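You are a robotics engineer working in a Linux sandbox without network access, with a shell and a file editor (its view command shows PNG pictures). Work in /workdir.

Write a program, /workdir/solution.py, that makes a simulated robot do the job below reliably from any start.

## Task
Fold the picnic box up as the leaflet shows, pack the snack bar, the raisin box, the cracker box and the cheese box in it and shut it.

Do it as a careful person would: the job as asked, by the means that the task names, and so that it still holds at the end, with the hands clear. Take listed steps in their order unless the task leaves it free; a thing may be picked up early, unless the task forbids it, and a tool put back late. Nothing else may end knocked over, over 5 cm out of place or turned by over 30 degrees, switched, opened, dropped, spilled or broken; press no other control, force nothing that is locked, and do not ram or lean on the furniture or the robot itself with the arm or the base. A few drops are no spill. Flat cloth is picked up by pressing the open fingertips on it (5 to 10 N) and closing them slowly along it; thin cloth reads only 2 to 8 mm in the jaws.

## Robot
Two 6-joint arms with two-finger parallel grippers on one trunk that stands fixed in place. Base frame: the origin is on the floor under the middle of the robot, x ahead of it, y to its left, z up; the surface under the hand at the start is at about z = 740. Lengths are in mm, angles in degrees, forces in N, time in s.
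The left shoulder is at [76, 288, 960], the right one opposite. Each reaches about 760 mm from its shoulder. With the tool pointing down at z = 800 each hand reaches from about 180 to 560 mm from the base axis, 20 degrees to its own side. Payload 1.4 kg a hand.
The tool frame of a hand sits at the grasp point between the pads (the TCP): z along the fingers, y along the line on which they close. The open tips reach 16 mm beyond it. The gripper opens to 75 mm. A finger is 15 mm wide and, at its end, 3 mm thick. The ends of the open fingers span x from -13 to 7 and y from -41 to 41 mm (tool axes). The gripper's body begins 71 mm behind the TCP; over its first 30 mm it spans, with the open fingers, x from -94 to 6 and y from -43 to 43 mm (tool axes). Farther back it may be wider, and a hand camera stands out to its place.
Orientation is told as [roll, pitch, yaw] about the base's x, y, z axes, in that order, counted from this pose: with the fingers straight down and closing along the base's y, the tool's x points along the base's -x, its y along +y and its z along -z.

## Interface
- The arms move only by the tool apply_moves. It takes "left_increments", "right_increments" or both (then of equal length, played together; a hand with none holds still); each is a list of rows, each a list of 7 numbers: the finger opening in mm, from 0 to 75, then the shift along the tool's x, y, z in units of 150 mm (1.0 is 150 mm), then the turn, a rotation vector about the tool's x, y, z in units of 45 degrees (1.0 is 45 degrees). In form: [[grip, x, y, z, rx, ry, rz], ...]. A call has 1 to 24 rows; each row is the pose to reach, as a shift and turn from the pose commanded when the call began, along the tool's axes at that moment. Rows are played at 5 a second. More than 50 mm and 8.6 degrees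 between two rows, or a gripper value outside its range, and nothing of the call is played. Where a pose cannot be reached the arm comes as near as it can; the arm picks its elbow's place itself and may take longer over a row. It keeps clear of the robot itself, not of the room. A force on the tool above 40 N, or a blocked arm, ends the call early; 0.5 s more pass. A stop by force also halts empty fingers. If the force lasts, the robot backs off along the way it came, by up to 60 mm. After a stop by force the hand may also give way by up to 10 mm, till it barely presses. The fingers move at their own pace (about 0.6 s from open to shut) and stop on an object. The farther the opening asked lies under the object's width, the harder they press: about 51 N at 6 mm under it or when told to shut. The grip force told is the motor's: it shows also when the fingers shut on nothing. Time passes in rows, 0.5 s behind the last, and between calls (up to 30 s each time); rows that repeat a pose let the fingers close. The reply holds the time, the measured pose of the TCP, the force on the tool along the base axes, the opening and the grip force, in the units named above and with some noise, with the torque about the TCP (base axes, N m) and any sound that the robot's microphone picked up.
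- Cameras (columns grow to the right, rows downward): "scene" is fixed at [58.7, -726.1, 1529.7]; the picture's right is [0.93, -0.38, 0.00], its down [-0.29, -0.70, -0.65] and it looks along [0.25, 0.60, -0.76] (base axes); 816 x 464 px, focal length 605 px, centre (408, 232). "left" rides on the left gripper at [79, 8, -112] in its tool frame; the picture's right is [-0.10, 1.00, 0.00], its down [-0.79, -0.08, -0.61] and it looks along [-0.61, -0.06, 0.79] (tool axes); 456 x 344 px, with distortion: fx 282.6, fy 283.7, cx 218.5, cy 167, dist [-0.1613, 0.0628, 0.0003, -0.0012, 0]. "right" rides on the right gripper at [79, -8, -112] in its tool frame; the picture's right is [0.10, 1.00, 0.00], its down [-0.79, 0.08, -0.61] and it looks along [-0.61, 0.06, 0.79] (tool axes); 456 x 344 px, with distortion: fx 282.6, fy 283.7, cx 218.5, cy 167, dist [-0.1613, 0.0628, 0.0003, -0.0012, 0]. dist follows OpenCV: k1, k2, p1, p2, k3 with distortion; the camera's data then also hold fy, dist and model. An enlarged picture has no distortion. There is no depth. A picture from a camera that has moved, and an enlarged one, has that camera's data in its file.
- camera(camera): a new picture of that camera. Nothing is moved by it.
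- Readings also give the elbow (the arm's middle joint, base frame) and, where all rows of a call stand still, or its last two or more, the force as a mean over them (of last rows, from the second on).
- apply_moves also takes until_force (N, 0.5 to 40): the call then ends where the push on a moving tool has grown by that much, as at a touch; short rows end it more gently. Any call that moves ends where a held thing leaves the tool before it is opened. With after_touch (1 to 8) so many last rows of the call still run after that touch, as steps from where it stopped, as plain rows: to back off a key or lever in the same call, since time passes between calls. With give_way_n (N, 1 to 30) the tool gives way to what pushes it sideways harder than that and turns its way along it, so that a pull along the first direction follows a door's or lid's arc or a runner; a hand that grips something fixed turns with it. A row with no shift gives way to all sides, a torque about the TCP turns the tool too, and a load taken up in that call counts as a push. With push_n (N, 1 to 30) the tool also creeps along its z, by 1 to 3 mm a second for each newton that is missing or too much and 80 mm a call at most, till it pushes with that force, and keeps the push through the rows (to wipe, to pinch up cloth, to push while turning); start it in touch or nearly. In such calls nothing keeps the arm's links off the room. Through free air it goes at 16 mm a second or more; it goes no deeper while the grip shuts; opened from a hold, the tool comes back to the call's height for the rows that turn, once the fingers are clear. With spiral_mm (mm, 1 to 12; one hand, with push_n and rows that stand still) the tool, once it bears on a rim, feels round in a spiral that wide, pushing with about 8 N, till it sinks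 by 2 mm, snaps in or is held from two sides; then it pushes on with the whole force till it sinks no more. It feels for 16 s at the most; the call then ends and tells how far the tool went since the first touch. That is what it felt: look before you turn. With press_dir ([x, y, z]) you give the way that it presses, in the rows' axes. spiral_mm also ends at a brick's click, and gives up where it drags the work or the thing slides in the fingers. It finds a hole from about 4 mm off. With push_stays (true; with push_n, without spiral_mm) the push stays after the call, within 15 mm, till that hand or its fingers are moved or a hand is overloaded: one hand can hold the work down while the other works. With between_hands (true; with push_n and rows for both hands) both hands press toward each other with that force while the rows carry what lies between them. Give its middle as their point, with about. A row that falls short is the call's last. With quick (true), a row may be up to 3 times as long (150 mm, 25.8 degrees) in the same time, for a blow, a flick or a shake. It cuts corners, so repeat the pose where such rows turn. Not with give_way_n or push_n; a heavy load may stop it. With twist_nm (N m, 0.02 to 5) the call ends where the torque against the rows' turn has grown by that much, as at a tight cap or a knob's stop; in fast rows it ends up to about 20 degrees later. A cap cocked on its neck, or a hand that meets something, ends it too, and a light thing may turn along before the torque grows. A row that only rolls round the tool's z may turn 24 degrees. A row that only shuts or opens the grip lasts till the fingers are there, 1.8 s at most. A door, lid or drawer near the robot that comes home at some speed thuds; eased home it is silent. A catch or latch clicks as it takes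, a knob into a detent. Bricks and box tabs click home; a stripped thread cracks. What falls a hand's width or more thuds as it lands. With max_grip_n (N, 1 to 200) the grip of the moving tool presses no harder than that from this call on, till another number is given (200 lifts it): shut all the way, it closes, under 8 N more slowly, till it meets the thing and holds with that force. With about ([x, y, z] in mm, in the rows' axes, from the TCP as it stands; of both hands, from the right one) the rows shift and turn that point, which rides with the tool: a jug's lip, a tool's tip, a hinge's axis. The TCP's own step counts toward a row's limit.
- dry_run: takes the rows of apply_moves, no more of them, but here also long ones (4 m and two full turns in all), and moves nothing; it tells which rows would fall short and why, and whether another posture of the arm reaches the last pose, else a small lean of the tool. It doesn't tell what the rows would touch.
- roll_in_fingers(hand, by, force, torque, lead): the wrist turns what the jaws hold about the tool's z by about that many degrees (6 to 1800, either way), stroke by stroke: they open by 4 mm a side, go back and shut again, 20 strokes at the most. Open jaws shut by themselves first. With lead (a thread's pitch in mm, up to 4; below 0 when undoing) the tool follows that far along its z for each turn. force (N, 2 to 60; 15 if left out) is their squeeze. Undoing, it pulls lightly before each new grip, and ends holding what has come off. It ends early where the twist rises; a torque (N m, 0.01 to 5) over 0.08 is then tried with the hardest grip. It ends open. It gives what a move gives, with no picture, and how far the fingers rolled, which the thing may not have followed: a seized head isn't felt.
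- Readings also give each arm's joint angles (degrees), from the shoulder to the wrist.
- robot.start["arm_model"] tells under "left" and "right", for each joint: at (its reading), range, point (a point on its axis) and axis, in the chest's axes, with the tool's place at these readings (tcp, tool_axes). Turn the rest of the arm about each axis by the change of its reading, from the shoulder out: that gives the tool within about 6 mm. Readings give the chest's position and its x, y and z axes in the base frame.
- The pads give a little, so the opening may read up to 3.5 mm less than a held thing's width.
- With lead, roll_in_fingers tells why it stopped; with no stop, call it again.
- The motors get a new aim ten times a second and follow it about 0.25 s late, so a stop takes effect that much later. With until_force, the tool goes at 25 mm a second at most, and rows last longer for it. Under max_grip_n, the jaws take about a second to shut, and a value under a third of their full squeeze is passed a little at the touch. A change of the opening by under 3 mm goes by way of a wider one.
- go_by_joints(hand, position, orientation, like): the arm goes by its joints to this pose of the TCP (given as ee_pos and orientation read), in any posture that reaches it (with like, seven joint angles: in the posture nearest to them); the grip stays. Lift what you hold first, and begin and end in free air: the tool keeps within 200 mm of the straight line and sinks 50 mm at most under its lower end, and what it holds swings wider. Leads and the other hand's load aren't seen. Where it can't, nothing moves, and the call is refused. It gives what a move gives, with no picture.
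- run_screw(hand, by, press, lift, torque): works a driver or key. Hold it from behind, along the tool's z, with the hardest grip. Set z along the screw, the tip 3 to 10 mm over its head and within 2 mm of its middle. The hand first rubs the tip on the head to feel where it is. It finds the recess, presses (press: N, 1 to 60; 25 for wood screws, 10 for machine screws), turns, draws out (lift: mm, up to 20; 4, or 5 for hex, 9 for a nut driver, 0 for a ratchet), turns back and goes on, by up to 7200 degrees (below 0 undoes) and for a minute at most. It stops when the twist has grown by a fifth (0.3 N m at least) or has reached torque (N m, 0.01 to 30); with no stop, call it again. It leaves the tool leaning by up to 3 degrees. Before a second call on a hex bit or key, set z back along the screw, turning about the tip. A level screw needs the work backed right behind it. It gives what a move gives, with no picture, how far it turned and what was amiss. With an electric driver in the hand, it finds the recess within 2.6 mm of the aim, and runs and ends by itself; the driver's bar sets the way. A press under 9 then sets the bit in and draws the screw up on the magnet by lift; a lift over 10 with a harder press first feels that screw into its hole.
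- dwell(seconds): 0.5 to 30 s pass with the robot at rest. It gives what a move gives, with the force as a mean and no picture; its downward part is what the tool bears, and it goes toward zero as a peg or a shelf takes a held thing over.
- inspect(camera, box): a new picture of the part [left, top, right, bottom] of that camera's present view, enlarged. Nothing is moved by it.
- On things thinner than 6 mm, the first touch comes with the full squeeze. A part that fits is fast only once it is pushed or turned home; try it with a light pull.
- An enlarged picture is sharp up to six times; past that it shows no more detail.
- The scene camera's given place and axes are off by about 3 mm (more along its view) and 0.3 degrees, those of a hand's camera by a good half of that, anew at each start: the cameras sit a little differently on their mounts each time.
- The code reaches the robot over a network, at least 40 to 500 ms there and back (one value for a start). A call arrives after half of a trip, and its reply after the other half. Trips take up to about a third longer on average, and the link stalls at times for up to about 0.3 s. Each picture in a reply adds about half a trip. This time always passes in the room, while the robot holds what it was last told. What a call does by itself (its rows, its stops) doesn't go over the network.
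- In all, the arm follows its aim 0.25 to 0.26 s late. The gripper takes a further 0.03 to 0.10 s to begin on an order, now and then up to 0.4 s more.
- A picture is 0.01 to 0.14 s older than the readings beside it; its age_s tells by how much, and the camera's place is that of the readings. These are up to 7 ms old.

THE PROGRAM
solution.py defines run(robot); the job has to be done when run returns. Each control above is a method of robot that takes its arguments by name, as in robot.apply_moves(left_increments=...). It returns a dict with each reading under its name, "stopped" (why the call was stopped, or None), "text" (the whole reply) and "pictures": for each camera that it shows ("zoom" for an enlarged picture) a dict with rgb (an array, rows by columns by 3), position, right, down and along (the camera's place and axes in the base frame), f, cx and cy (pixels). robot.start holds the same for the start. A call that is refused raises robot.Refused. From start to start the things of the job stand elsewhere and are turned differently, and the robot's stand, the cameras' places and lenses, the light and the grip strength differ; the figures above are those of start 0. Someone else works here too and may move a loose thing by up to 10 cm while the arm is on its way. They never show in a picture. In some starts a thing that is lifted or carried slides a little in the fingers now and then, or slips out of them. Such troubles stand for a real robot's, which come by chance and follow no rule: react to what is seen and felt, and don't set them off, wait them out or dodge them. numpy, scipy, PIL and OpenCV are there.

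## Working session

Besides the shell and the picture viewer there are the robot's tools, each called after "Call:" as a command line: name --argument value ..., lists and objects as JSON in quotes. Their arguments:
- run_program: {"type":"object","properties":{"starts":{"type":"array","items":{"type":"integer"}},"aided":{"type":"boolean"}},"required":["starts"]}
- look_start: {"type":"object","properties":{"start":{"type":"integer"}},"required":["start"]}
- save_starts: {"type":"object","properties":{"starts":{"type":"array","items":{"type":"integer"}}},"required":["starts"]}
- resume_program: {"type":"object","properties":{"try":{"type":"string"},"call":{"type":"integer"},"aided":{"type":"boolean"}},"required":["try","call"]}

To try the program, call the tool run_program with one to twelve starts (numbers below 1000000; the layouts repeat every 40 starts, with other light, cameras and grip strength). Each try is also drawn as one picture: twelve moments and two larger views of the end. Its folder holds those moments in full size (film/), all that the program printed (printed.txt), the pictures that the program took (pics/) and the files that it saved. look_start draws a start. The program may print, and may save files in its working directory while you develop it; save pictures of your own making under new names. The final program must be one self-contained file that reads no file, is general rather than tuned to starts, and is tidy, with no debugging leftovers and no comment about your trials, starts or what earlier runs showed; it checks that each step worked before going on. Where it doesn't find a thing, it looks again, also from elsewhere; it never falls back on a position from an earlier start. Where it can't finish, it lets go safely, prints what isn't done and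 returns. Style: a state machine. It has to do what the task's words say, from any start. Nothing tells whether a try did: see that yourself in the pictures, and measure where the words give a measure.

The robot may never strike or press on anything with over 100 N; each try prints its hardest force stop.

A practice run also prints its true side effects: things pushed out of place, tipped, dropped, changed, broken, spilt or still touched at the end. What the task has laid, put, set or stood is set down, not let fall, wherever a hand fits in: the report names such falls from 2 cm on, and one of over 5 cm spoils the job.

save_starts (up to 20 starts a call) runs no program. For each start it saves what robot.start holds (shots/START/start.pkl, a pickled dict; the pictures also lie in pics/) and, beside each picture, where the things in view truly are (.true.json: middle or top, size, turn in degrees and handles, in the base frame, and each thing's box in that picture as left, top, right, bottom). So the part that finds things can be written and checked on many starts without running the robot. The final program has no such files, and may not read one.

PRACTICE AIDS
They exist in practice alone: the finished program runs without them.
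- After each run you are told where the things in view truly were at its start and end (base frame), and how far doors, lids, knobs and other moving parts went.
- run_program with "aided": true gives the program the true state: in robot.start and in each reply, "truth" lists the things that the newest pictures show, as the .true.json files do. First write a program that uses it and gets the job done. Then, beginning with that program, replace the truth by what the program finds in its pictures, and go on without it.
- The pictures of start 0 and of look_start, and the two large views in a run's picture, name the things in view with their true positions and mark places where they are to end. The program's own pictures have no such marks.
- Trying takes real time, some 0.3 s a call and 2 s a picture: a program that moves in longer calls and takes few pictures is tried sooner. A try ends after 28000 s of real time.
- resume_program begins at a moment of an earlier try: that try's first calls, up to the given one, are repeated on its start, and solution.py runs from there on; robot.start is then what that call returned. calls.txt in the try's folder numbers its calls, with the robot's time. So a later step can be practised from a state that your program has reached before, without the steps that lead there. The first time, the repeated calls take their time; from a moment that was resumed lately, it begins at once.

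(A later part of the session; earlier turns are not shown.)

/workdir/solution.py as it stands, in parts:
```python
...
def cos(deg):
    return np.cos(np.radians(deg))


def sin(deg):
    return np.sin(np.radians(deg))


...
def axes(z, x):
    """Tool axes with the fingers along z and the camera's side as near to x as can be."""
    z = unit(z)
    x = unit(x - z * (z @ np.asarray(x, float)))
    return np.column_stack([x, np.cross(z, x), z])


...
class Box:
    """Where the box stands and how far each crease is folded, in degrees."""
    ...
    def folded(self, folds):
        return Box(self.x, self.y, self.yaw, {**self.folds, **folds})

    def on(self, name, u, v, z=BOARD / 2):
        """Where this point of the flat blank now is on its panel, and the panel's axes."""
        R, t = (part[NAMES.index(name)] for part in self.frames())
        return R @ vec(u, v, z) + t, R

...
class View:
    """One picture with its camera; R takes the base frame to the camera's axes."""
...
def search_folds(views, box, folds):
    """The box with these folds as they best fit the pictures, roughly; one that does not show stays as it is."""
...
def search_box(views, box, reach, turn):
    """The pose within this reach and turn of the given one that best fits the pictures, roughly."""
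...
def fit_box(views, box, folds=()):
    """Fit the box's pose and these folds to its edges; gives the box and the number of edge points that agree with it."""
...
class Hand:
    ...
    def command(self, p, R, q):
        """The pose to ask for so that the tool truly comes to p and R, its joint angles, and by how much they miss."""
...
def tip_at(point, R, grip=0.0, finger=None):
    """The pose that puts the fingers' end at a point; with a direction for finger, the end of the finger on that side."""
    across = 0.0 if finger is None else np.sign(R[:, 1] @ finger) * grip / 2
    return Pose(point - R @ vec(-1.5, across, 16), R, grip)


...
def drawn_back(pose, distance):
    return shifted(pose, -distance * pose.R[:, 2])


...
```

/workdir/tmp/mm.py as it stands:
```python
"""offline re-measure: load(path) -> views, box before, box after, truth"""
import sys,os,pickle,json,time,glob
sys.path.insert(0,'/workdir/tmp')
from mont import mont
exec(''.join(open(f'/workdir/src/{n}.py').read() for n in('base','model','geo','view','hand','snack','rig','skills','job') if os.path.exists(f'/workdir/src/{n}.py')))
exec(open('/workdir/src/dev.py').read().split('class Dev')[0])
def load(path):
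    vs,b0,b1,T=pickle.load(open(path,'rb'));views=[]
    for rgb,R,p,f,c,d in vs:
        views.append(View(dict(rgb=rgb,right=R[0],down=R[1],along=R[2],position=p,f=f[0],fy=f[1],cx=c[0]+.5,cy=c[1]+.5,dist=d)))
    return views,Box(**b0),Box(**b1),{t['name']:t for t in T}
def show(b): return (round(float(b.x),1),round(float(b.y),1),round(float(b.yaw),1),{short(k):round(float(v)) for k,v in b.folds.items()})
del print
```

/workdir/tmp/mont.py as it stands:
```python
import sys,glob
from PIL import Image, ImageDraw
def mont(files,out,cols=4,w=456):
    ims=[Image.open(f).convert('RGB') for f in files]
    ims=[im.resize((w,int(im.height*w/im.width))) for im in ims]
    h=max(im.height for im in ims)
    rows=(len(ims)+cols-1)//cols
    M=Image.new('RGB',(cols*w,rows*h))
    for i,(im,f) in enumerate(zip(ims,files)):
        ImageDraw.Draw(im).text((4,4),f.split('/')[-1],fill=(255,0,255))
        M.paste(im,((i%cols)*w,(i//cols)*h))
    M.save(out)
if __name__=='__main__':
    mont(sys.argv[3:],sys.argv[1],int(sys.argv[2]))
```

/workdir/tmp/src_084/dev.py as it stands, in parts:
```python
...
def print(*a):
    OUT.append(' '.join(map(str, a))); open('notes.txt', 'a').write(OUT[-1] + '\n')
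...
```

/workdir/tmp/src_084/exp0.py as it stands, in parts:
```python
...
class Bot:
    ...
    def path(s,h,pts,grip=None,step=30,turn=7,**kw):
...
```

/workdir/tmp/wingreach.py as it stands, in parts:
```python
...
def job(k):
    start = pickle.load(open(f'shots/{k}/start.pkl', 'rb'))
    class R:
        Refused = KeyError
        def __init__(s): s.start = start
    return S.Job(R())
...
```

View /workdir/tmp/m5.png

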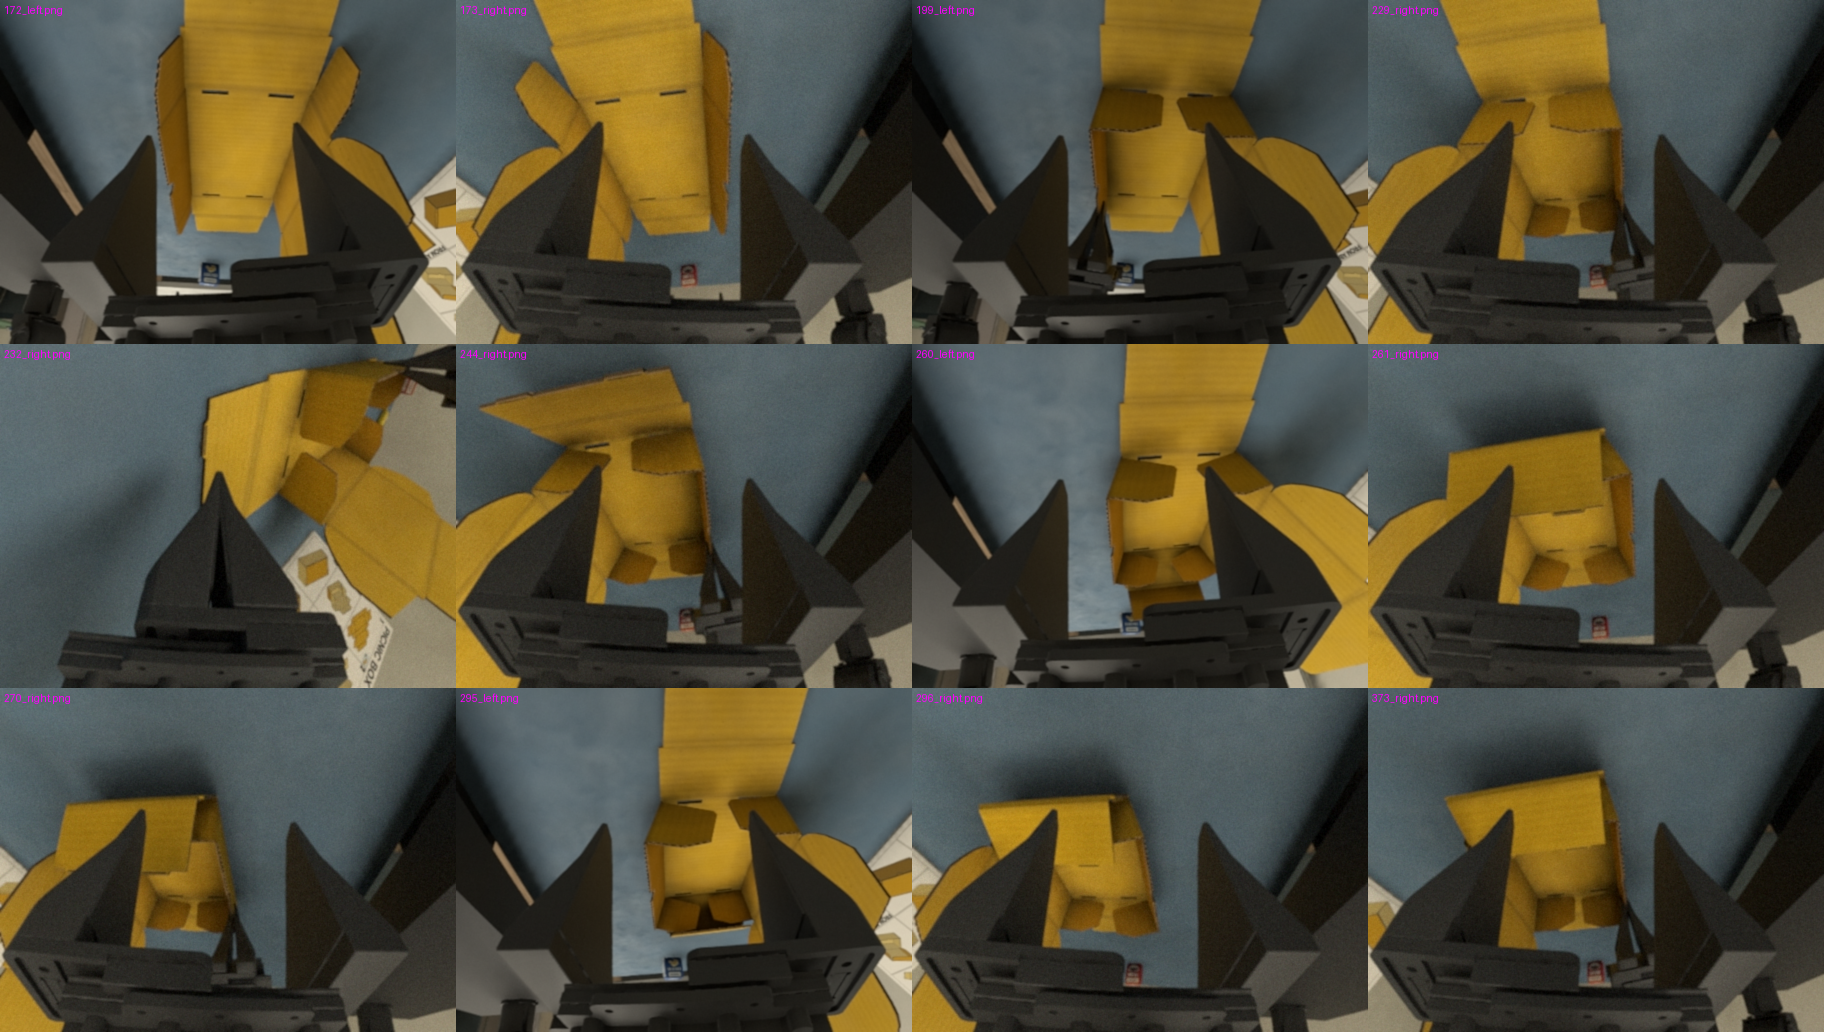

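```bash
cd /workdir; for s in 5077 5079 5080 5073; do ls runs/085_start$s/pics/*.png | xargs -n1 basename | awk -F_ '$1>190 && $1<275' | tr '\n' ' '; echo; done; grep -n "def glance" -A22 solution.py; grep -n "def measure" -A26 solution.py;  grep -n "def locate" -A24 solution.py; grep -n "^def fit_box" -A50 solution.py; cat runs/085_start5078/pics/244_right.json; sed -n 1,40p tmp/cal.py
```

```text
218_right.png 220_right.png 232_right.png 251_left.png 252_right.png 258_left.png 266_left.png 
194_left.png 223_right.png 225_right.png 237_right.png 256_left.png 257_right.png 262_left.png 271_left.png 
204_left.png 234_right.png 236_right.png 248_right.png 267_left.png 268_right.png 273_left.png 
197_left.png 226_right.png 228_right.png 240_right.png 260_left.png 261_right.png 266_left.png 
1110:    def glance(self, hand, *folds):
1111-        """Look at the box from one side, while the other hand holds it."""
1112-        self.travel({hand: self.lookout(hand)})
1113-        self.measure([self.look(hand)], *folds)
1114-
1115-    def locate(self, *folds, guesses=(), views=()):
1116-        """Look for the box from both sides. Guesses are other angles that its folds may have."""
1117-        self.travel({hand: self.lookout(hand) for hand in self.hands})
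1118-        views = [self.look(hand) for hand in self.hands] + list(views)
1119-        boxes = [self.box] + [self.box.folded(dict(zip(folds, angles))) for angles in guesses]
1120-        boxes = [search_folds(views, search_box(views, box, 130, 36), folds) for box in boxes]
1121-        self.box = max(boxes, key=lambda box: sum(agreement(view, box) for view in views))
1122-        self.measure(views, *folds)
1123-
1124-    def learn_errors(self, least):
1125-        """Look at the flat blank from several postures, and learn the errors of both arms and all cameras from it.
1126-
1127-        At least so many pictures of each hand have to agree."""
1128-        scene = self.look(None, False)
1129-        sightings = [(None, None, scene, place_camera(scene, self.box, vec(15, 15, 15, 2, 2, 2)))]
1130-        for view in ((0, 90, 12, 0, 90, 330), (-60, 130, 20, 25, 110, 275), (10, 160, 5, 0, 140, 290),
1131-                     (110, 130, 20, 0, 180, 260), (70, 110, 42, 0, 180, 295), (150, 120, 15, 30, 170, 280)):
1132-            goals = {}
1103:    def measure(self, views, *folds):
1104-        """Bring the box's pose and these folds up to date from pictures; an ear that is folded in shows no outline to be fitted."""
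1105-        box = search_folds(views, fit_box(views, self.box)[0], folds) if folds else self.box
1106-        box, count = fit_box(views, box, [name for name in folds if box.folds[name] != EAR_IN])
1107-        require(count >= 20 and misfit(views, box) < 0.15, "the box is not as it should be")
1108-        self.box = box
1109-
1110-    def glance(self, hand, *folds):
1111-        """Look at the box from one side, while the other hand holds it."""
1112-        self.travel({hand: self.lookout(hand)})
1113-        self.measure([self.look(hand)], *folds)
1114-
1115-    def locate(self, *folds, guesses=(), views=()):
1116-        """Look for the box from both sides. Guesses are other angles that its folds may have."""
1117-        self.travel({hand: self.lookout(hand) for hand in self.hands})
1118-        views = [self.look(hand) for hand in self.hands] + list(views)
1119-        boxes = [self.box] + [self.box.folded(dict(zip(folds, angles))) for angles in guesses]
1120-        boxes = [search_folds(views, search_box(views, box, 130, 36), folds) for box in boxes]
1121-        self.box = max(boxes, key=lambda box: sum(agreement(view, box) for view in views))
1122-        self.measure(views, *folds)
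1123-
1124-    def learn_errors(self, least):
1125-        """Look at the flat blank from several postures, and learn the errors of both arms and all cameras from it.
1126-
1127-        At least so many pictures of each hand have to agree."""
1128-        scene = self.look(None, False)
1129-        sightings = [(None, None, scene, place_camera(scene, self.box, vec(15, 15, 15, 2, 2, 2)))]
1115:    def locate(self, *folds, guesses=(), views=()):
1116-        """Look for the box from both sides. Guesses are other angles that its folds may have."""
1117-        self.travel({hand: self.lookout(hand) for hand in self.hands})
1118-        views = [self.look(hand) for hand in self.hands] + list(views)
1119-        boxes = [self.box] + [self.box.folded(dict(zip(folds, angles))) for angles in guesses]
1120-        boxes = [search_folds(views, search_box(views, box, 130, 36), folds) for box in boxes]
1121-        self.box = max(boxes, key=lambda box: sum(agreement(view, box) for view in views))
1122-        self.measure(views, *folds)
1123-
1124-    def learn_errors(self, least):
1125-        """Look at the flat blank from several postures, and learn the errors of both arms and all cameras from it.
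1126-
1127-        At least so many pictures of each hand have to agree."""
1128-        scene = self.look(None, False)
1129-        sightings = [(None, None, scene, place_camera(scene, self.box, vec(15, 15, 15, 2, 2, 2)))]
1130-        for view in ((0, 90, 12, 0, 90, 330), (-60, 130, 20, 25, 110, 275), (10, 160, 5, 0, 140, 290),
1131-                     (110, 130, 20, 0, 180, 260), (70, 110, 42, 0, 180, 295), (150, 120, 15, 30, 170, 280)):
1132-            goals = {}
1133-            for hand in self.hands:
1134-                for away in (0, 40, -40, 80, -80, 120, 160, 200, 240):
1135-                    pose = self.view_pose(hand, self.box.x + view[0] + away, self.box.y + hand.side * view[1], *view[2:])
1136-                    q = self.reach(hand, pose, 8)
1137-                    if q is not None and (self.room(hand, q, 75)[[0, 2, 5]] > (75, 50, 28)).all():
1138-                        goals[hand] = pose
1139-                        break
492:def fit_box(views, box, folds=()):
493-    """Fit the box's pose and these folds to its edges; gives the box and the number of edge points that agree with it."""
494-    spread = np.r_[15, 15, 5, np.full(len(folds), 12.0), np.tile([0.3, 0.3, 1.0, 0.3, 0.3, 0.3], len(views))]
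495-    n = 3 + len(folds)
496-
497-    def posed(x):
498-        new = Box(box.x + x[0], box.y + x[1], box.yaw + x[2], box.folds)
499-        new.folds.update({name: box.folds[name] + d for name, d in zip(folds, x[3:])})
500-        return new, [moved_camera(v, y) for v, y in zip(views, x[n:].reshape(-1, 6))]
501-
502-    def errors(x):
503-        new, cameras = posed(x)
504-        frames = new.frames()
505-        return np.concatenate([edge_errors(v, e, frames, *c) for v, e, c in zip(views, edges, cameras)])
506-
507-    x = np.zeros(len(spread))
508-    for reach in (12, 7.2, 3.6, 2):
509-        new, cameras = posed(x)
510-        edges = [find_edges(v, new, reach, *c) for v, c in zip(views, cameras)]
511-        x = settle(errors, x, spread, max(1.5, reach / 2))[0]
512-    return posed(x)[0], int((np.abs(errors(x)) < 2).sum())
513-
514-
515-def read_pose(reading, name):
516-    turn = Rot.from_euler("xyz", reading[name + "_orientation"], degrees=True).as_matrix()
517-    return np.array(reading[name + "_ee_pos"], float), turn @ DOWN
518-
519-
520-def find_tip(view, px):
521-    """The apex of a dark fingertip near this pixel, or None."""
522-    x, y = np.round(px).astype(int)
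523-    patch = cv2.resize(view.light[y - 16:y + 20, x - 18:x + 18], None, fx=4, fy=4)
524-    finger, ground = np.percentile(patch[100:], 10), np.percentile(patch[:60], 25)
525-    if ground < 1.5 * finger + 5:
526-        return None
527-    labels = cv2.connectedComponents((patch < (finger + ground) / 2).astype(np.uint8))[1]
528-    mask = labels == np.bincount(labels[-1], minlength=2)[1:].argmax() + 1
529-    top = np.argmax(mask.sum(1) >= 12)
530-    if not 4 <= top < 100 or mask[top + 12].sum() > 48:
531-        return None
532-    return vec(x - 18, y - 16) + (vec(np.nonzero(mask[top:top + 10])[1].mean(), top) - 1.5) / 4
533-
534-
535-class Hand:
536-    """One arm with its gripper and camera, and what is known of the errors of its readings.
537-
538-    The errors are: offsets of the six joints, a shift of the base, the sag of three joints, and the camera's seat."""
539-
540-    SPREAD = vec(0.7, 0.7, 0.7, 3, 3, 3, 15, 5, 4, 0.4, 0.5, 0.5, 1.5, 1.5, 1.5, 0.25, 0.25, 0.25)
541-    STIFFNESS = vec(220, 280, 180, 25, 17, 7)
542-
{"position": [369.9, -281.4, 981.6], "right": [-0.995, 0.0672, 0.0731], "down": [0.0992, 0.6225, 0.7763], "along": [0.0067, 0.7797, -0.626], "f": 282.6, "cx": 218.5, "cy": 167.0, "fy": 283.7, "dist": [-0.1613, 0.0628, 0.0003, -0.0012, 0], "model": "radial", "age_s": 0.111}exec(open('/workdir/tmp/mm.py').read())
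from PIL import Image
def pic(f):
    d=json.load(open(f[:-4]+'.json')); d['rgb']=np.array(Image.open(f).convert('RGB')); return d
def replay(run,K,first=1,verbose=True,count=14):
    start=pickle.load(open(f'/workdir/shots/{K}/start.pkl','rb'))
    hands=[Hand(start,n) for n in HANDS]
    fs=sorted(glob.glob(f'/workdir/runs/{run}_start{K}/pics/*.png'),key=lambda f:int(os.path.basename(f).split('_')[0]))
    fs=[f for f in fs if int(os.path.basename(f).split('_')[0])>=first][:count]
    scene=View(pic(fs[0]))
    box=fit_box([scene],search_box([scene],Box(360,0,0),200,42))[0]
    T=[t for t in json.load(open(f'/workdir/shots/{K}/pics/000_scene.true.json'))['things']] if 0 else json.load(open(f'/workdir/shots/{K}/pics/000_scene.true.json'))
    T=T if isinstance(T,list) else T.get('things',T)
    b=[t for t in T if t['name']=='picnic box'][0]
    print('scene box',show(box)[:3],'true',b['centre'],b['yaw']+90)
    scene=View(pic(fs[1]))
    S=[(None,None,scene,place_camera(scene,box,vec(15,15,15,2,2,2)))]
    for f in fs[2:]:
        if 'scene' in f: break
        h=hands['right' in os.path.basename(f)]
        v=View(pic(f),h.cast); h.q=h.arm.q0
        S.append((h,h.reading_of(v),v,place_camera(v,box,vec(15,15,15,5,5,5),[s[3][0] for s in S if s[0] is h and s[3]][-2:])))
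    return hands,box,S,fs[1:]
if __name__=='__main__':
    hands,box,S,fs=replay(sys.argv[1],int(sys.argv[2]),int(sys.argv[3]) if len(sys.argv)>3 else 1)
    G=[(*s[:3],*s[3]) for s in S if s[3]]
    b,se,err=calibrate(G,hands,box); k=0
    for s,f in zip(S,fs):
        if s[3]: print(os.path.basename(f),s[3][0].round(1),round(err[k],1),np.sqrt(np.diag(np.linalg.inv(s[3][1]))).round(2)); k+=1
        else: print(os.path.basename(f),None)
    print(show(b)[:3],se.round(1))
    for h in hands: print(h.name,h.cast,h.errors.round(1))
```

```bash
cd /workdir; P=runs/085_start; python3 tmp/mont.py tmp/m6.png 4 ${P}5078/pics/229_right.png ${P}5077/pics/218_right.png ${P}5079/pics/223_right.png ${P}5080/pics/234_right.png ${P}5078/pics/244_right.png ${P}5077/pics/232_right.png ${P}5079/pics/237_right.png ${P}5080/pics/248_right.png
cat > tmp/backfit.py <<'E'
import importlib.util, sys, json, glob, os, numpy as np
from PIL import Image
from multiprocessing import Pool
spec = importlib.util.spec_from_file_location('s', '/workdir/solution.py'); S = importlib.util.module_from_spec(spec); spec.loader.exec_module(S)
def pic(f):
    d=json.load(open(f[:-4]+'.json')); d['rgb']=np.array(Image.open(f).convert('RGB')); return d
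def one(a):
    f, outer = a
    v=S.View(pic(f)); F={n:S.EAR_IN for n in S.NAMES if 'ear' in n}; F.update(front=85, back=83); F['right outer']=outer
    b=S.search_box([v], S.Box(411,0,0,F), 60, 18)
    names=['back','right wing','lid']+(['right outer'] if outer else [])
    b=S.search_folds([v], S.fit_box([v], b)[0], names); b,n=S.fit_box([v], b, names)
    return f[-30:], round(b.x), round(b.y), round(b.yaw), {k:round(b.folds[k],1) for k in names}, n
if __name__=='__main__':
    J=[]
    for d in sorted(glob.glob('/workdir/runs/08[45]_start*')):
        fs=sorted(glob.glob(d+'/pics/*.png')); hs=['right' in os.path.basename(f) for f in fs]; ns=[int(os.path.basename(f)[:3]) for f in fs]
        for i in range(len(fs)-3):
            if ns[i]>190 and not hs[i] and hs[i+1] and hs[i+2] and hs[i+3]:
                J+= [(fs[i+1],0),(fs[i+3],43)]; break
    with Pool(os.cpu_count()) as p:
        for r in p.map(one,J): print(*r)
E
nproc; OMP_NUM_THREADS=1 timeout 150 python3 tmp/backfit.py
```

```text
2
4_start5044/pics/246_right.png 408 13 3 {'back': np.float64(78.9), 'right wing': np.float64(-0.0), 'lid': np.float64(0.8)} 95
4_start5044/pics/261_right.png 411 10 3 {'back': np.float64(91.8), 'right wing': np.float64(-1.5), 'lid': np.float64(1.9), 'right outer': np.float64(39.2)} 109
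4_start5046/pics/234_right.png 394 22 10 {'back': np.float64(77.8), 'right wing': np.float64(2.5), 'lid': np.float64(1.8)} 95
4_start5046/pics/248_right.png 393 18 10 {'back': np.float64(91.5), 'right wing': np.float64(0.6), 'lid': np.float64(1.9), 'right outer': np.float64(40.3)} 112
4_start5048/pics/222_right.png 408 1 -2 {'back': np.float64(81.2), 'right wing': np.float64(-1.8), 'lid': np.float64(-1.7)} 94
4_start5048/pics/236_right.png 410 -1 -1 {'back': np.float64(90.0), 'right wing': np.float64(1.5), 'lid': np.float64(0.2), 'right outer': np.float64(39.0)} 118
4_start5049/pics/223_right.png 401 10 5 {'back': np.float64(80.1), 'right wing': np.float64(-0.5), 'lid': np.float64(-2.6)} 99
4_start5049/pics/237_right.png 405 6 5 {'back': np.float64(91.7), 'right wing': np.float64(1.2), 'lid': np.float64(-0.4), 'right outer': np.float64(40.4)} 120
4_start5050/pics/224_right.png 411 15 -3 {'back': np.float64(75.1), 'right wing': np.float64(-2.8), 'lid': np.float64(2.6)} 59
4_start5050/pics/238_right.png 406 5 -3 {'back': np.float64(88.6), 'right wing': np.float64(-1.6), 'lid': np.float64(5.5), 'right outer': np.float64(39.7)} 148
4_start5051/pics/222_right.png 404 5 2 {'back': np.float64(81.1), 'right wing': np.float64(-0.9), 'lid': np.float64(-2.0)} 102
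4_start5051/pics/236_right.png 403 4 2 {'back': np.float64(91.8), 'right wing': np.float64(1.3), 'lid': np.float64(-0.6), 'right outer': np.float64(40.4)} 116
4_start5052/pics/224_right.png 407 5 0 {'back': np.float64(78.1), 'right wing': np.float64(3.1), 'lid': np.float64(0.5)} 100
4_start5052/pics/238_right.png 409 4 0 {'back': np.float64(90.7), 'right wing': np.float64(3.0), 'lid': np.float64(0.1), 'right outer': np.float64(38.3)} 154
4_start5053/pics/232_right.png 399 6 2 {'back': np.float64(78.8), 'right wing': np.float64(-2.4), 'lid': np.float64(-0.5)} 97
4_start5053/pics/247_right.png 405 -1 2 {'back': np.float64(91.0), 'right wing': np.float64(0.2), 'lid': np.float64(0.4), 'right outer': np.float64(40.8)} 119
4_start5054/pics/221_right.png 413 26 4 {'back': np.float64(74.3), 'right wing': np.float64(-5.6), 'lid': np.float64(4.2)} 68
4_start5054/pics/235_right.png 415 10 3 {'back': np.float64(90.9), 'right wing': np.float64(-0.6), 'lid': np.float64(2.2), 'right outer': np.float64(39.8)} 114
4_start5055/pics/222_right.png 405 9 0 {'back': np.float64(77.4), 'right wing': np.float64(1.1), 'lid': np.float64(1.4)} 101
4_start5055/pics/236_right.png 403 6 0 {'back': np.float64(90.1), 'right wing': np.float64(1.5), 'lid': np.float64(0.9), 'right outer': np.float64(39.1)} 156
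5_start5072/pics/235_right.png 405 4 4 {'back': np.float64(78.2), 'right wing': np.float64(1.9), 'lid': np.float64(-2.7)} 94
5_start5072/pics/249_right.png 410 -1 4 {'back': np.float64(92.0), 'right wing': np.float64(0.0), 'lid': np.float64(0.6), 'right outer': np.float64(41.8)} 110
5_start5073/pics/226_right.png 399 2 -3 {'back': np.float64(76.6), 'right wing': np.float64(1.3), 'lid': np.float64(1.1)} 98
5_start5073/pics/240_right.png 395 2 -2 {'back': np.float64(88.9), 'right wing': np.float64(-0.2), 'lid': np.float64(2.9), 'right outer': np.float64(36.7)} 153
5_start5074/pics/224_right.png 409 3 -3 {'back': np.float64(80.9), 'right wing': np.float64(-4.9), 'lid': np.float64(-0.3)} 95
5_start5074/pics/238_right.png 410 0 -2 {'back': np.float64(90.2), 'right wing': np.float64(0.9), 'lid': np.float64(1.0), 'right outer': np.float64(39.8)} 104
5_start5075/pics/247_right.png 403 19 2 {'back': np.float64(75.3), 'right wing': np.float64(-3.7), 'lid': np.float64(3.0)} 70
5_start5075/pics/261_right.png 403 8 2 {'back': np.float64(91.6), 'right wing': np.float64(-0.3), 'lid': np.float64(2.1), 'right outer': np.float64(40.2)} 114
5_start5076/pics/223_right.png 397 18 1 {'back': np.float64(77.4), 'right wing': np.float64(-5.2), 'lid': np.float64(1.9)} 72
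5_start5076/pics/237_right.png 393 7 2 {'back': np.float64(89.5), 'right wing': np.float64(-0.4), 'lid': np.float64(4.1), 'right outer': np.float64(40.1)} 145
5_start5078/pics/229_right.png 404 1 2 {'back': np.float64(79.6), 'right wing': np.float64(-2.5), 'lid': np.float64(-3.3)} 94
5_start5078/pics/244_right.png 410 -1 5 {'back': np.float64(69.2), 'right wing': np.float64(18.1), 'lid': np.float64(-8.1), 'right outer': np.float64(40.5)} 110
5_start5079/pics/223_right.png 411 5 1 {'back': np.float64(78.5), 'right wing': np.float64(-0.6), 'lid': np.float64(1.7)} 100
5_start5079/pics/237_right.png 413 -2 1 {'back': np.float64(91.8), 'right wing': np.float64(-0.8), 'lid': np.float64(1.2), 'right outer': np.float64(39.6)} 113
5_start5080/pics/234_right.png 403 15 5 {'back': np.float64(76.6), 'right wing': np.float64(-0.4), 'lid': np.float64(0.4)} 89
5_start5080/pics/248_right.png 402 11 4 {'back': np.float64(92.5), 'right wing': np.float64(-0.5), 'lid': np.float64(1.6), 'right outer': np.float64(40.2)} 106
5_start5081/pics/224_right.png 398 5 2 {'back': np.float64(81.5), 'right wing': np.float64(-3.2), 'lid': np.float64(-2.2)} 99
5_start5081/pics/239_right.png 401 2 3 {'back': np.float64(91.3), 'right wing': np.float64(1.3), 'lid': np.float64(-0.6), 'right outer': np.float64(41.2)} 111
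5_start5082/pics/247_right.png 391 13 6 {'back': np.float64(75.5), 'right wing': np.float64(0.7), 'lid': np.float64(3.2)} 91
5_start5082/pics/261_right.png 394 9 6 {'back': np.float64(91.4), 'right wing': np.float64(-0.5), 'lid': np.float64(2.3), 'right outer': np.float64(40.5)} 112
5_start5083/pics/224_right.png 395 15 9 {'back': np.float64(79.4), 'right wing': np.float64(1.2), 'lid': np.float64(1.5)} 97
5_start5083/pics/239_right.png 396 12 9 {'back': np.float64(92.2), 'right wing': np.float64(0.9), 'lid': np.float64(0.4), 'right outer': np.float64(40.6)} 108
```

View /workdir/tmp/m6.png

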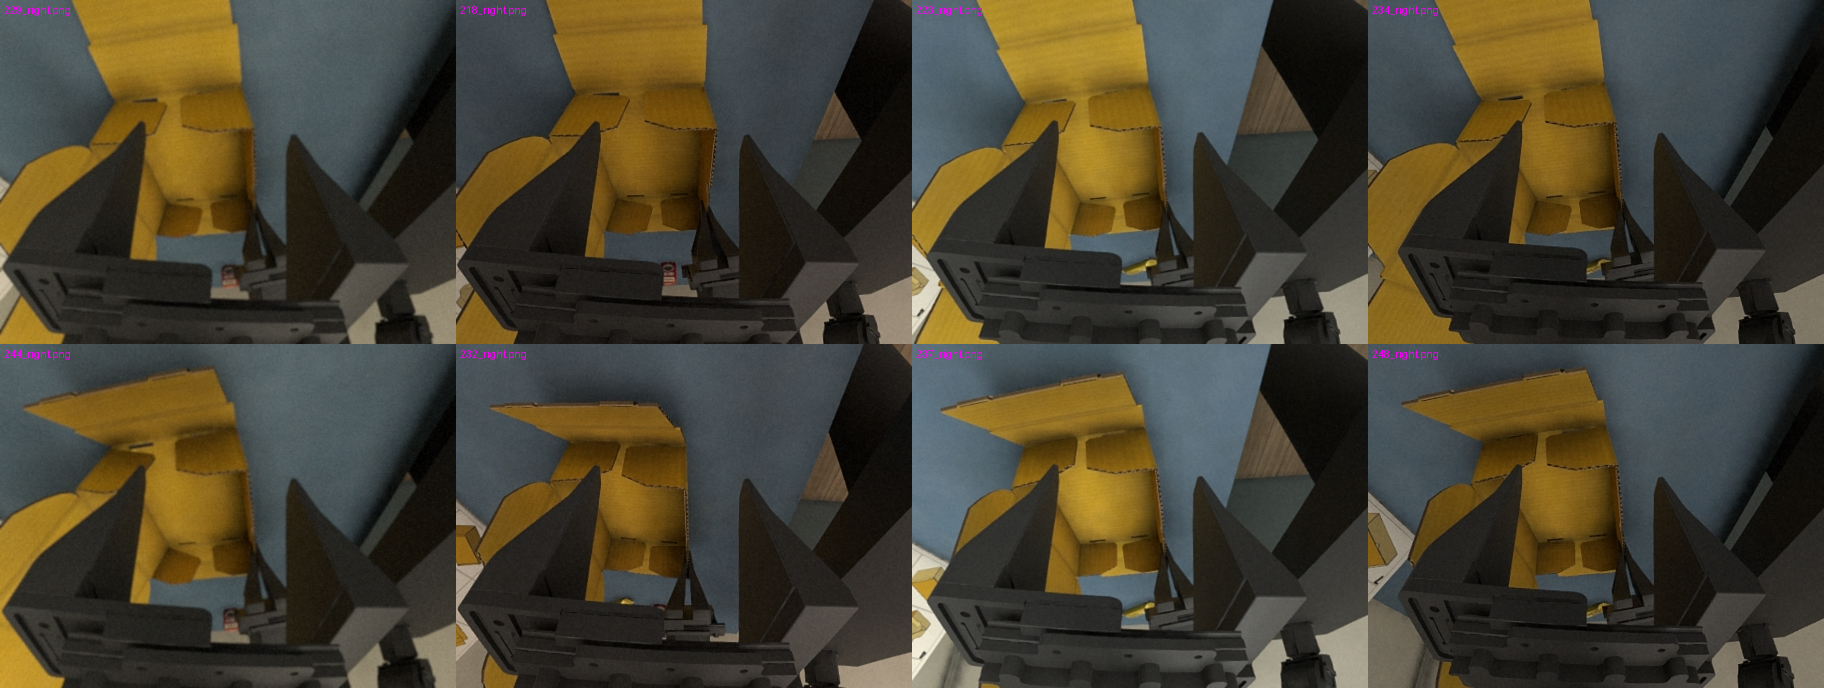

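```bash
cd /workdir; cat > tmp/nudgereach.py <<'E'
import sys; sys.argv=['x','38']
exec(open('tmp/wingreach.py').read().split("if __name__")[0])
import os
j=job(38 if os.path.exists('shots/38') else 37); h=j.hands[1]
F={n:S.EAR_IN for n in S.NAMES if 'ear' in n}; F.update(front=85,back=80); F['right outer']=43
for u,lean,down in ((205,0.15,25),(190,0.15,25),(205,0.35,25),(190,0.35,25),(190,0.35,40),(205,0.5,25)):
  print(u,lean,down)
  for pose in ((410,-1,5),(395,15,9),(415,10,3),(400,0,0),(380,-15,-5)):
    j.box=S.Box(*pose,F); out=[]
    for a in (80,70,64,58,52,46):
        point,face=j.box.folded({'back':a}).on('lid',u,-125,-8); up,o,ins=face[:,0],-face[:,1],face[:,2]
        p=S.tip_at(point,S.axes(-S.cos(down)*o-S.sin(down)*up-lean*ins,-up))
        r=[h.command(x.p,x.R,h.arm.q0)[2:] for x in (S.drawn_back(p,55),p)]
        out.append('%d:'%a+'/'.join('%3d(%2d)'%(q[2]-h.arm.lo[2],m) for q,m in r))
    print('  ',pose,' '.join(out))
E
python3 tmp/nudgereach.py; grep -n '"right wing"\|wing"' solution.py | head; grep -n "^PANELS" -B3 -A30 solution.py | cut -c1-170
```

```text
205 0.15 25
   (410, -1, 5) 80: 55( 0)/ 66( 0) 70: 26( 3)/ 32( 0) 64: 15( 8)/  1( 8) 58:  5(22)/  0(19) 52: 23(37)/ 24(33) 46: 20(55)/ 20(48)
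   (395, 15, 9) 80: 50( 0)/ 62( 0) 70: 24( 4)/ 20( 0) 64: 13( 9)/  0(10) 58: 19(23)/ 20(20) 52: 20(39)/ 21(39) 46: 20(60)/ 20(52)
   (415, 10, 3) 80: 62( 0)/ 71( 0) 70: 26( 0)/ 41( 0) 64: 15( 6)/  9( 1) 58:  4(20)/  2(17) 52: 23(36)/ 24(29) 46: 20(53)/ 20(43)
   (400, 0, 0) 80: 76( 0)/ 83( 0) 70: 50( 0)/ 61( 0) 64: 30( 1)/ 43( 0) 58: 20( 6)/ 12( 1) 52: 20(32)/  3(14) 46: 26(28)/ 26(23)
   (380, -15, -5) 80: 93( 0)/100( 0) 70: 73( 0)/ 82( 0) 64: 59( 0)/ 69( 0) 58: 40( 0)/ 55( 0) 52: 32( 4)/ 35( 0) 46: 24( 8)/ 18( 2)
190 0.15 25
   (410, -1, 5) 80: 59( 0)/ 68( 0) 70: 28( 2)/ 39( 0) 64: 19( 6)/ 11( 2) 58:  0(17)/  0(14) 52: 27(31)/ 22(29) 46: 22(47)/ 22(42)
   (395, 15, 9) 80: 54( 0)/ 65( 0) 70: 27( 3)/ 31( 0) 64: 16( 8)/  2( 7) 58:  6(21)/  0(17) 52: 23(34)/ 24(32) 46: 20(50)/ 20(47)
   (415, 10, 3) 80: 65( 0)/ 73( 0) 70: 30( 0)/ 47( 0) 64: 18( 4)/  9( 0) 58:  0(14)/  0(13) 52: 27(28)/ 21(27) 46: 22(46)/ 22(37)
   (400, 0, 0) 80: 79( 0)/ 86( 0) 70: 55( 0)/ 65( 0) 64: 33( 0)/ 49( 0) 58: 24( 4)/ 21( 0) 52: 14( 9)/  0(10) 46:  6(23)/  5(19)
   (380, -15, -5) 80: 96( 0)/102( 0) 70: 77( 0)/ 85( 0) 64: 64( 0)/ 73( 0) 58: 48( 0)/ 60( 0) 52: 36( 2)/ 44( 0) 46: 28( 6)/ 23( 1)
205 0.35 25
   (410, -1, 5) 80: 85( 0)/ 88( 0) 70: 61( 0)/ 66( 0) 64: 40( 0)/ 49( 0) 58:  9( 2)/ 19( 0) 52: 23(21)/ 23(14) 46: 20(37)/ 20(28)
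   (395, 15, 9) 80: 82( 0)/ 85( 0) 70: 57( 0)/ 63( 0) 64: 33( 0)/ 45( 0) 58: 21(11)/  9( 0) 52: 20(23)/ 20(18) 46: 20(41)/ 20(32)
   (415, 10, 3) 80: 89( 0)/ 91( 0) 70: 66( 0)/ 70( 0) 64: 48( 0)/ 55( 0) 58:  9( 0)/ 32( 0) 52: 23(16)/ 19( 9) 46: 20(32)/ 20(24)
   (400, 0, 0) 80: 99( 0)/101( 0) 70: 79( 0)/ 83( 0) 64: 65( 0)/ 70( 0) 58: 48( 0)/ 55( 0) 52: 13( 0)/ 34( 0) 46: 25(12)/ 15( 5)
   (380, -15, -5) 80:113( 0)/114( 0) 70: 96( 0)/ 99( 0) 64: 84( 0)/ 88( 0) 58: 72( 0)/ 77( 0) 52: 57( 0)/ 65( 0) 46: 38( 0)/ 49( 0)
190 0.35 25
   (410, -1, 5) 80: 87( 0)/ 90( 0) 70: 65( 0)/ 70( 0) 64: 47( 0)/ 55( 0) 58: 12( 0)/ 33( 0) 52: 20(10)/ 17( 6) 46: 21(29)/ 20(22)
   (395, 15, 9) 80: 84( 0)/ 87( 0) 70: 61( 0)/ 67( 0) 64: 41( 0)/ 51( 0) 58:  9( 1)/ 24( 0) 52: 23(17)/ 21(12) 46: 20(33)/ 20(26)
   (415, 10, 3) 80: 91( 0)/ 93( 0) 70: 70( 0)/ 73( 0) 64: 54( 0)/ 59( 0) 58: 30( 0)/ 41( 0) 52: 21( 9)/  9( 1) 46: 21(26)/ 20(18)
   (400, 0, 0) 80:102( 0)/103( 0) 70: 83( 0)/ 86( 0) 64: 70( 0)/ 74( 0) 58: 54( 0)/ 61( 0) 52: 31( 0)/ 44( 0) 46: 20(17)/  9( 0)
   (380, -15, -5) 80:115( 0)/116( 0) 70: 99( 0)/101( 0) 64: 88( 0)/ 92( 0) 58: 76( 0)/ 81( 0) 52: 63( 0)/ 70( 0) 46: 47( 0)/ 56( 0)
190 0.35 40
   (410, -1, 5) 80: 77( 0)/ 80( 0) 70: 48( 0)/ 54( 0) 64: 15( 1)/ 28( 0) 58: 21(18)/ 20(11) 52: 20(27)/ 20(30) 46:  5(52)/  6(35)
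   (395, 15, 9) 80: 75( 0)/ 77( 0) 70: 43( 0)/ 50( 0) 64: 13( 2)/ 18( 0) 58: 25(16)/ 20(15) 52:  8(27)/ 23(33) 46:  1(55)/  3(47)
   (415, 10, 3) 80: 80( 0)/ 82( 0) 70: 52( 0)/ 57( 0) 64: 18( 0)/ 34( 0) 58: 20(16)/ 20(11) 52: 20(26)/ 20(28) 46:  4(50)/  5(36)
   (400, 0, 0) 80: 91( 0)/ 92( 0) 70: 67( 0)/ 71( 0) 64: 49( 0)/ 56( 0) 58: 18( 0)/ 33( 0) 52: 10( 8)/ 20( 8) 46: 23(23)/ 20(21)
   (380, -15, -5) 80:104( 0)/106( 0) 70: 85( 0)/ 88( 0) 64: 72( 0)/ 76( 0) 58: 56( 0)/ 63( 0) 52: 33( 0)/ 46( 0) 46: 22( 5)/ 16( 0)
205 0.5 25
   (410, -1, 5) 80: 99( 0)/ 98( 0) 70: 79( 0)/ 80( 0) 64: 64( 0)/ 66( 0) 58: 45( 0)/ 50( 0) 52:  9( 1)/ 20( 0) 46: 20(21)/ 20(14)
   (395, 15, 9) 80: 97( 0)/ 96( 0) 70: 76( 0)/ 77( 0) 64: 60( 0)/ 63( 0) 58: 39( 0)/ 45( 0) 52: 15( 5)/  9( 0) 46: 20(24)/ 20(18)
   (415, 10, 3) 80:102( 0)/100( 0) 70: 82( 0)/ 82( 0) 64: 68( 0)/ 69( 0) 58: 51( 0)/ 54( 0) 52: 20( 0)/ 31( 0) 46: 20(16)/ 20(11)
   (400, 0, 0) 80:111( 0)/109( 0) 70: 93( 0)/ 93( 0) 64: 81( 0)/ 82( 0) 58: 67( 0)/ 69( 0) 52: 50( 0)/ 54( 0) 46: 20( 0)/ 33( 0)
   (380, -15, -5) 80:124( 0)/122( 0) 70:107( 0)/107( 0) 64: 97( 0)/ 98( 0) 58: 86( 0)/ 87( 0) 52: 73( 0)/ 76( 0) 46: 59( 0)/ 64( 0)
135:            ("wing", "lid", 96.5, wing),
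1689:        self.box.folds[hand.name + " wing"] = 90
1808:    "left_ears": State("fold in the left ears", ("left front ear", "left back ear", "front", "left wing")),
1809:    "right_ears": State("fold in the right ears", ("right front ear", "right back ear", "front", "right wing")),
1811:                        ("right outer", "right top", "right inner", "front", "right wing"), ROLLED),
1812:    "left_side": State("roll over the left side wall", ("left outer", "left top", "left inner", "left wing"), ROLLED),
1814:    "right_wing": State("fold in the lid's right wing", ("lid", "right wing", "tuck")),
1815:    "left_wing": State("fold in the lid's left wing", ("lid", "left wing", "tuck")),
1995:        return "right_wing"
1999:        self.worker, wing = hand, hand.name + " wing"
147-    return out
148-
149-
150:PANELS = blank()
151-NAMES = list(PANELS)
152-
153-
154-def within(outline, uv, margin=0.0):
155-    """Which of these points lie in a convex outline, grown by the margin."""
156-    side = np.roll(outline, -1, 0) - outline
157-    normal = np.c_[side[:, 1], -side[:, 0]] / np.linalg.norm(side, axis=1)[:, None]
158-    return (uv @ normal.T - (outline * normal).sum(1) <= margin).all(1)
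159-
160-
161-def outline_points():
162-    """Points along the panels' edges: panel number, place, outward normal, and whether the edge is a crease."""
163-    rows = []
164-    for i, name in enumerate(NAMES):
165-        outline = PANELS[name][3]
166-        for a, b in zip(outline, np.roll(outline, -1, 0)):
167-            n = max(1, round(np.linalg.norm(b - a) / 6))
168-            along = unit(b - a)
169-            rows += [(i, *(a + (b - a) * (k + 0.5) / n), along[1], -along[0]) for k in range(n)]
170-    rows = np.array(rows)
171-    u, v = np.abs(rows[:, 1:3]).T
172-    notch = (rows[:, 1] < -128) & (v < 13)
173-    tabs = (v > 238) & (u > 19) & (u < 51)
174-    rows = list(rows[~notch & ~tabs])
175-    rows += [(NAMES.index("front"), -129 + 10 * np.cos(a), 10 * np.sin(a), -np.cos(a), -np.sin(a)) for a in (-1, -0.5, 0, 0.5, 1)]
176-    rows = np.array(rows)
177-    crease = np.any([within(p[3], rows[:, 1:3] + 0.5 * rows[:, 3:5]) for p in PANELS.values()], 0)
178-    return rows[:, 0].astype(int), rows[:, 1:3], rows[:, 3:5], crease
179-
180-
```

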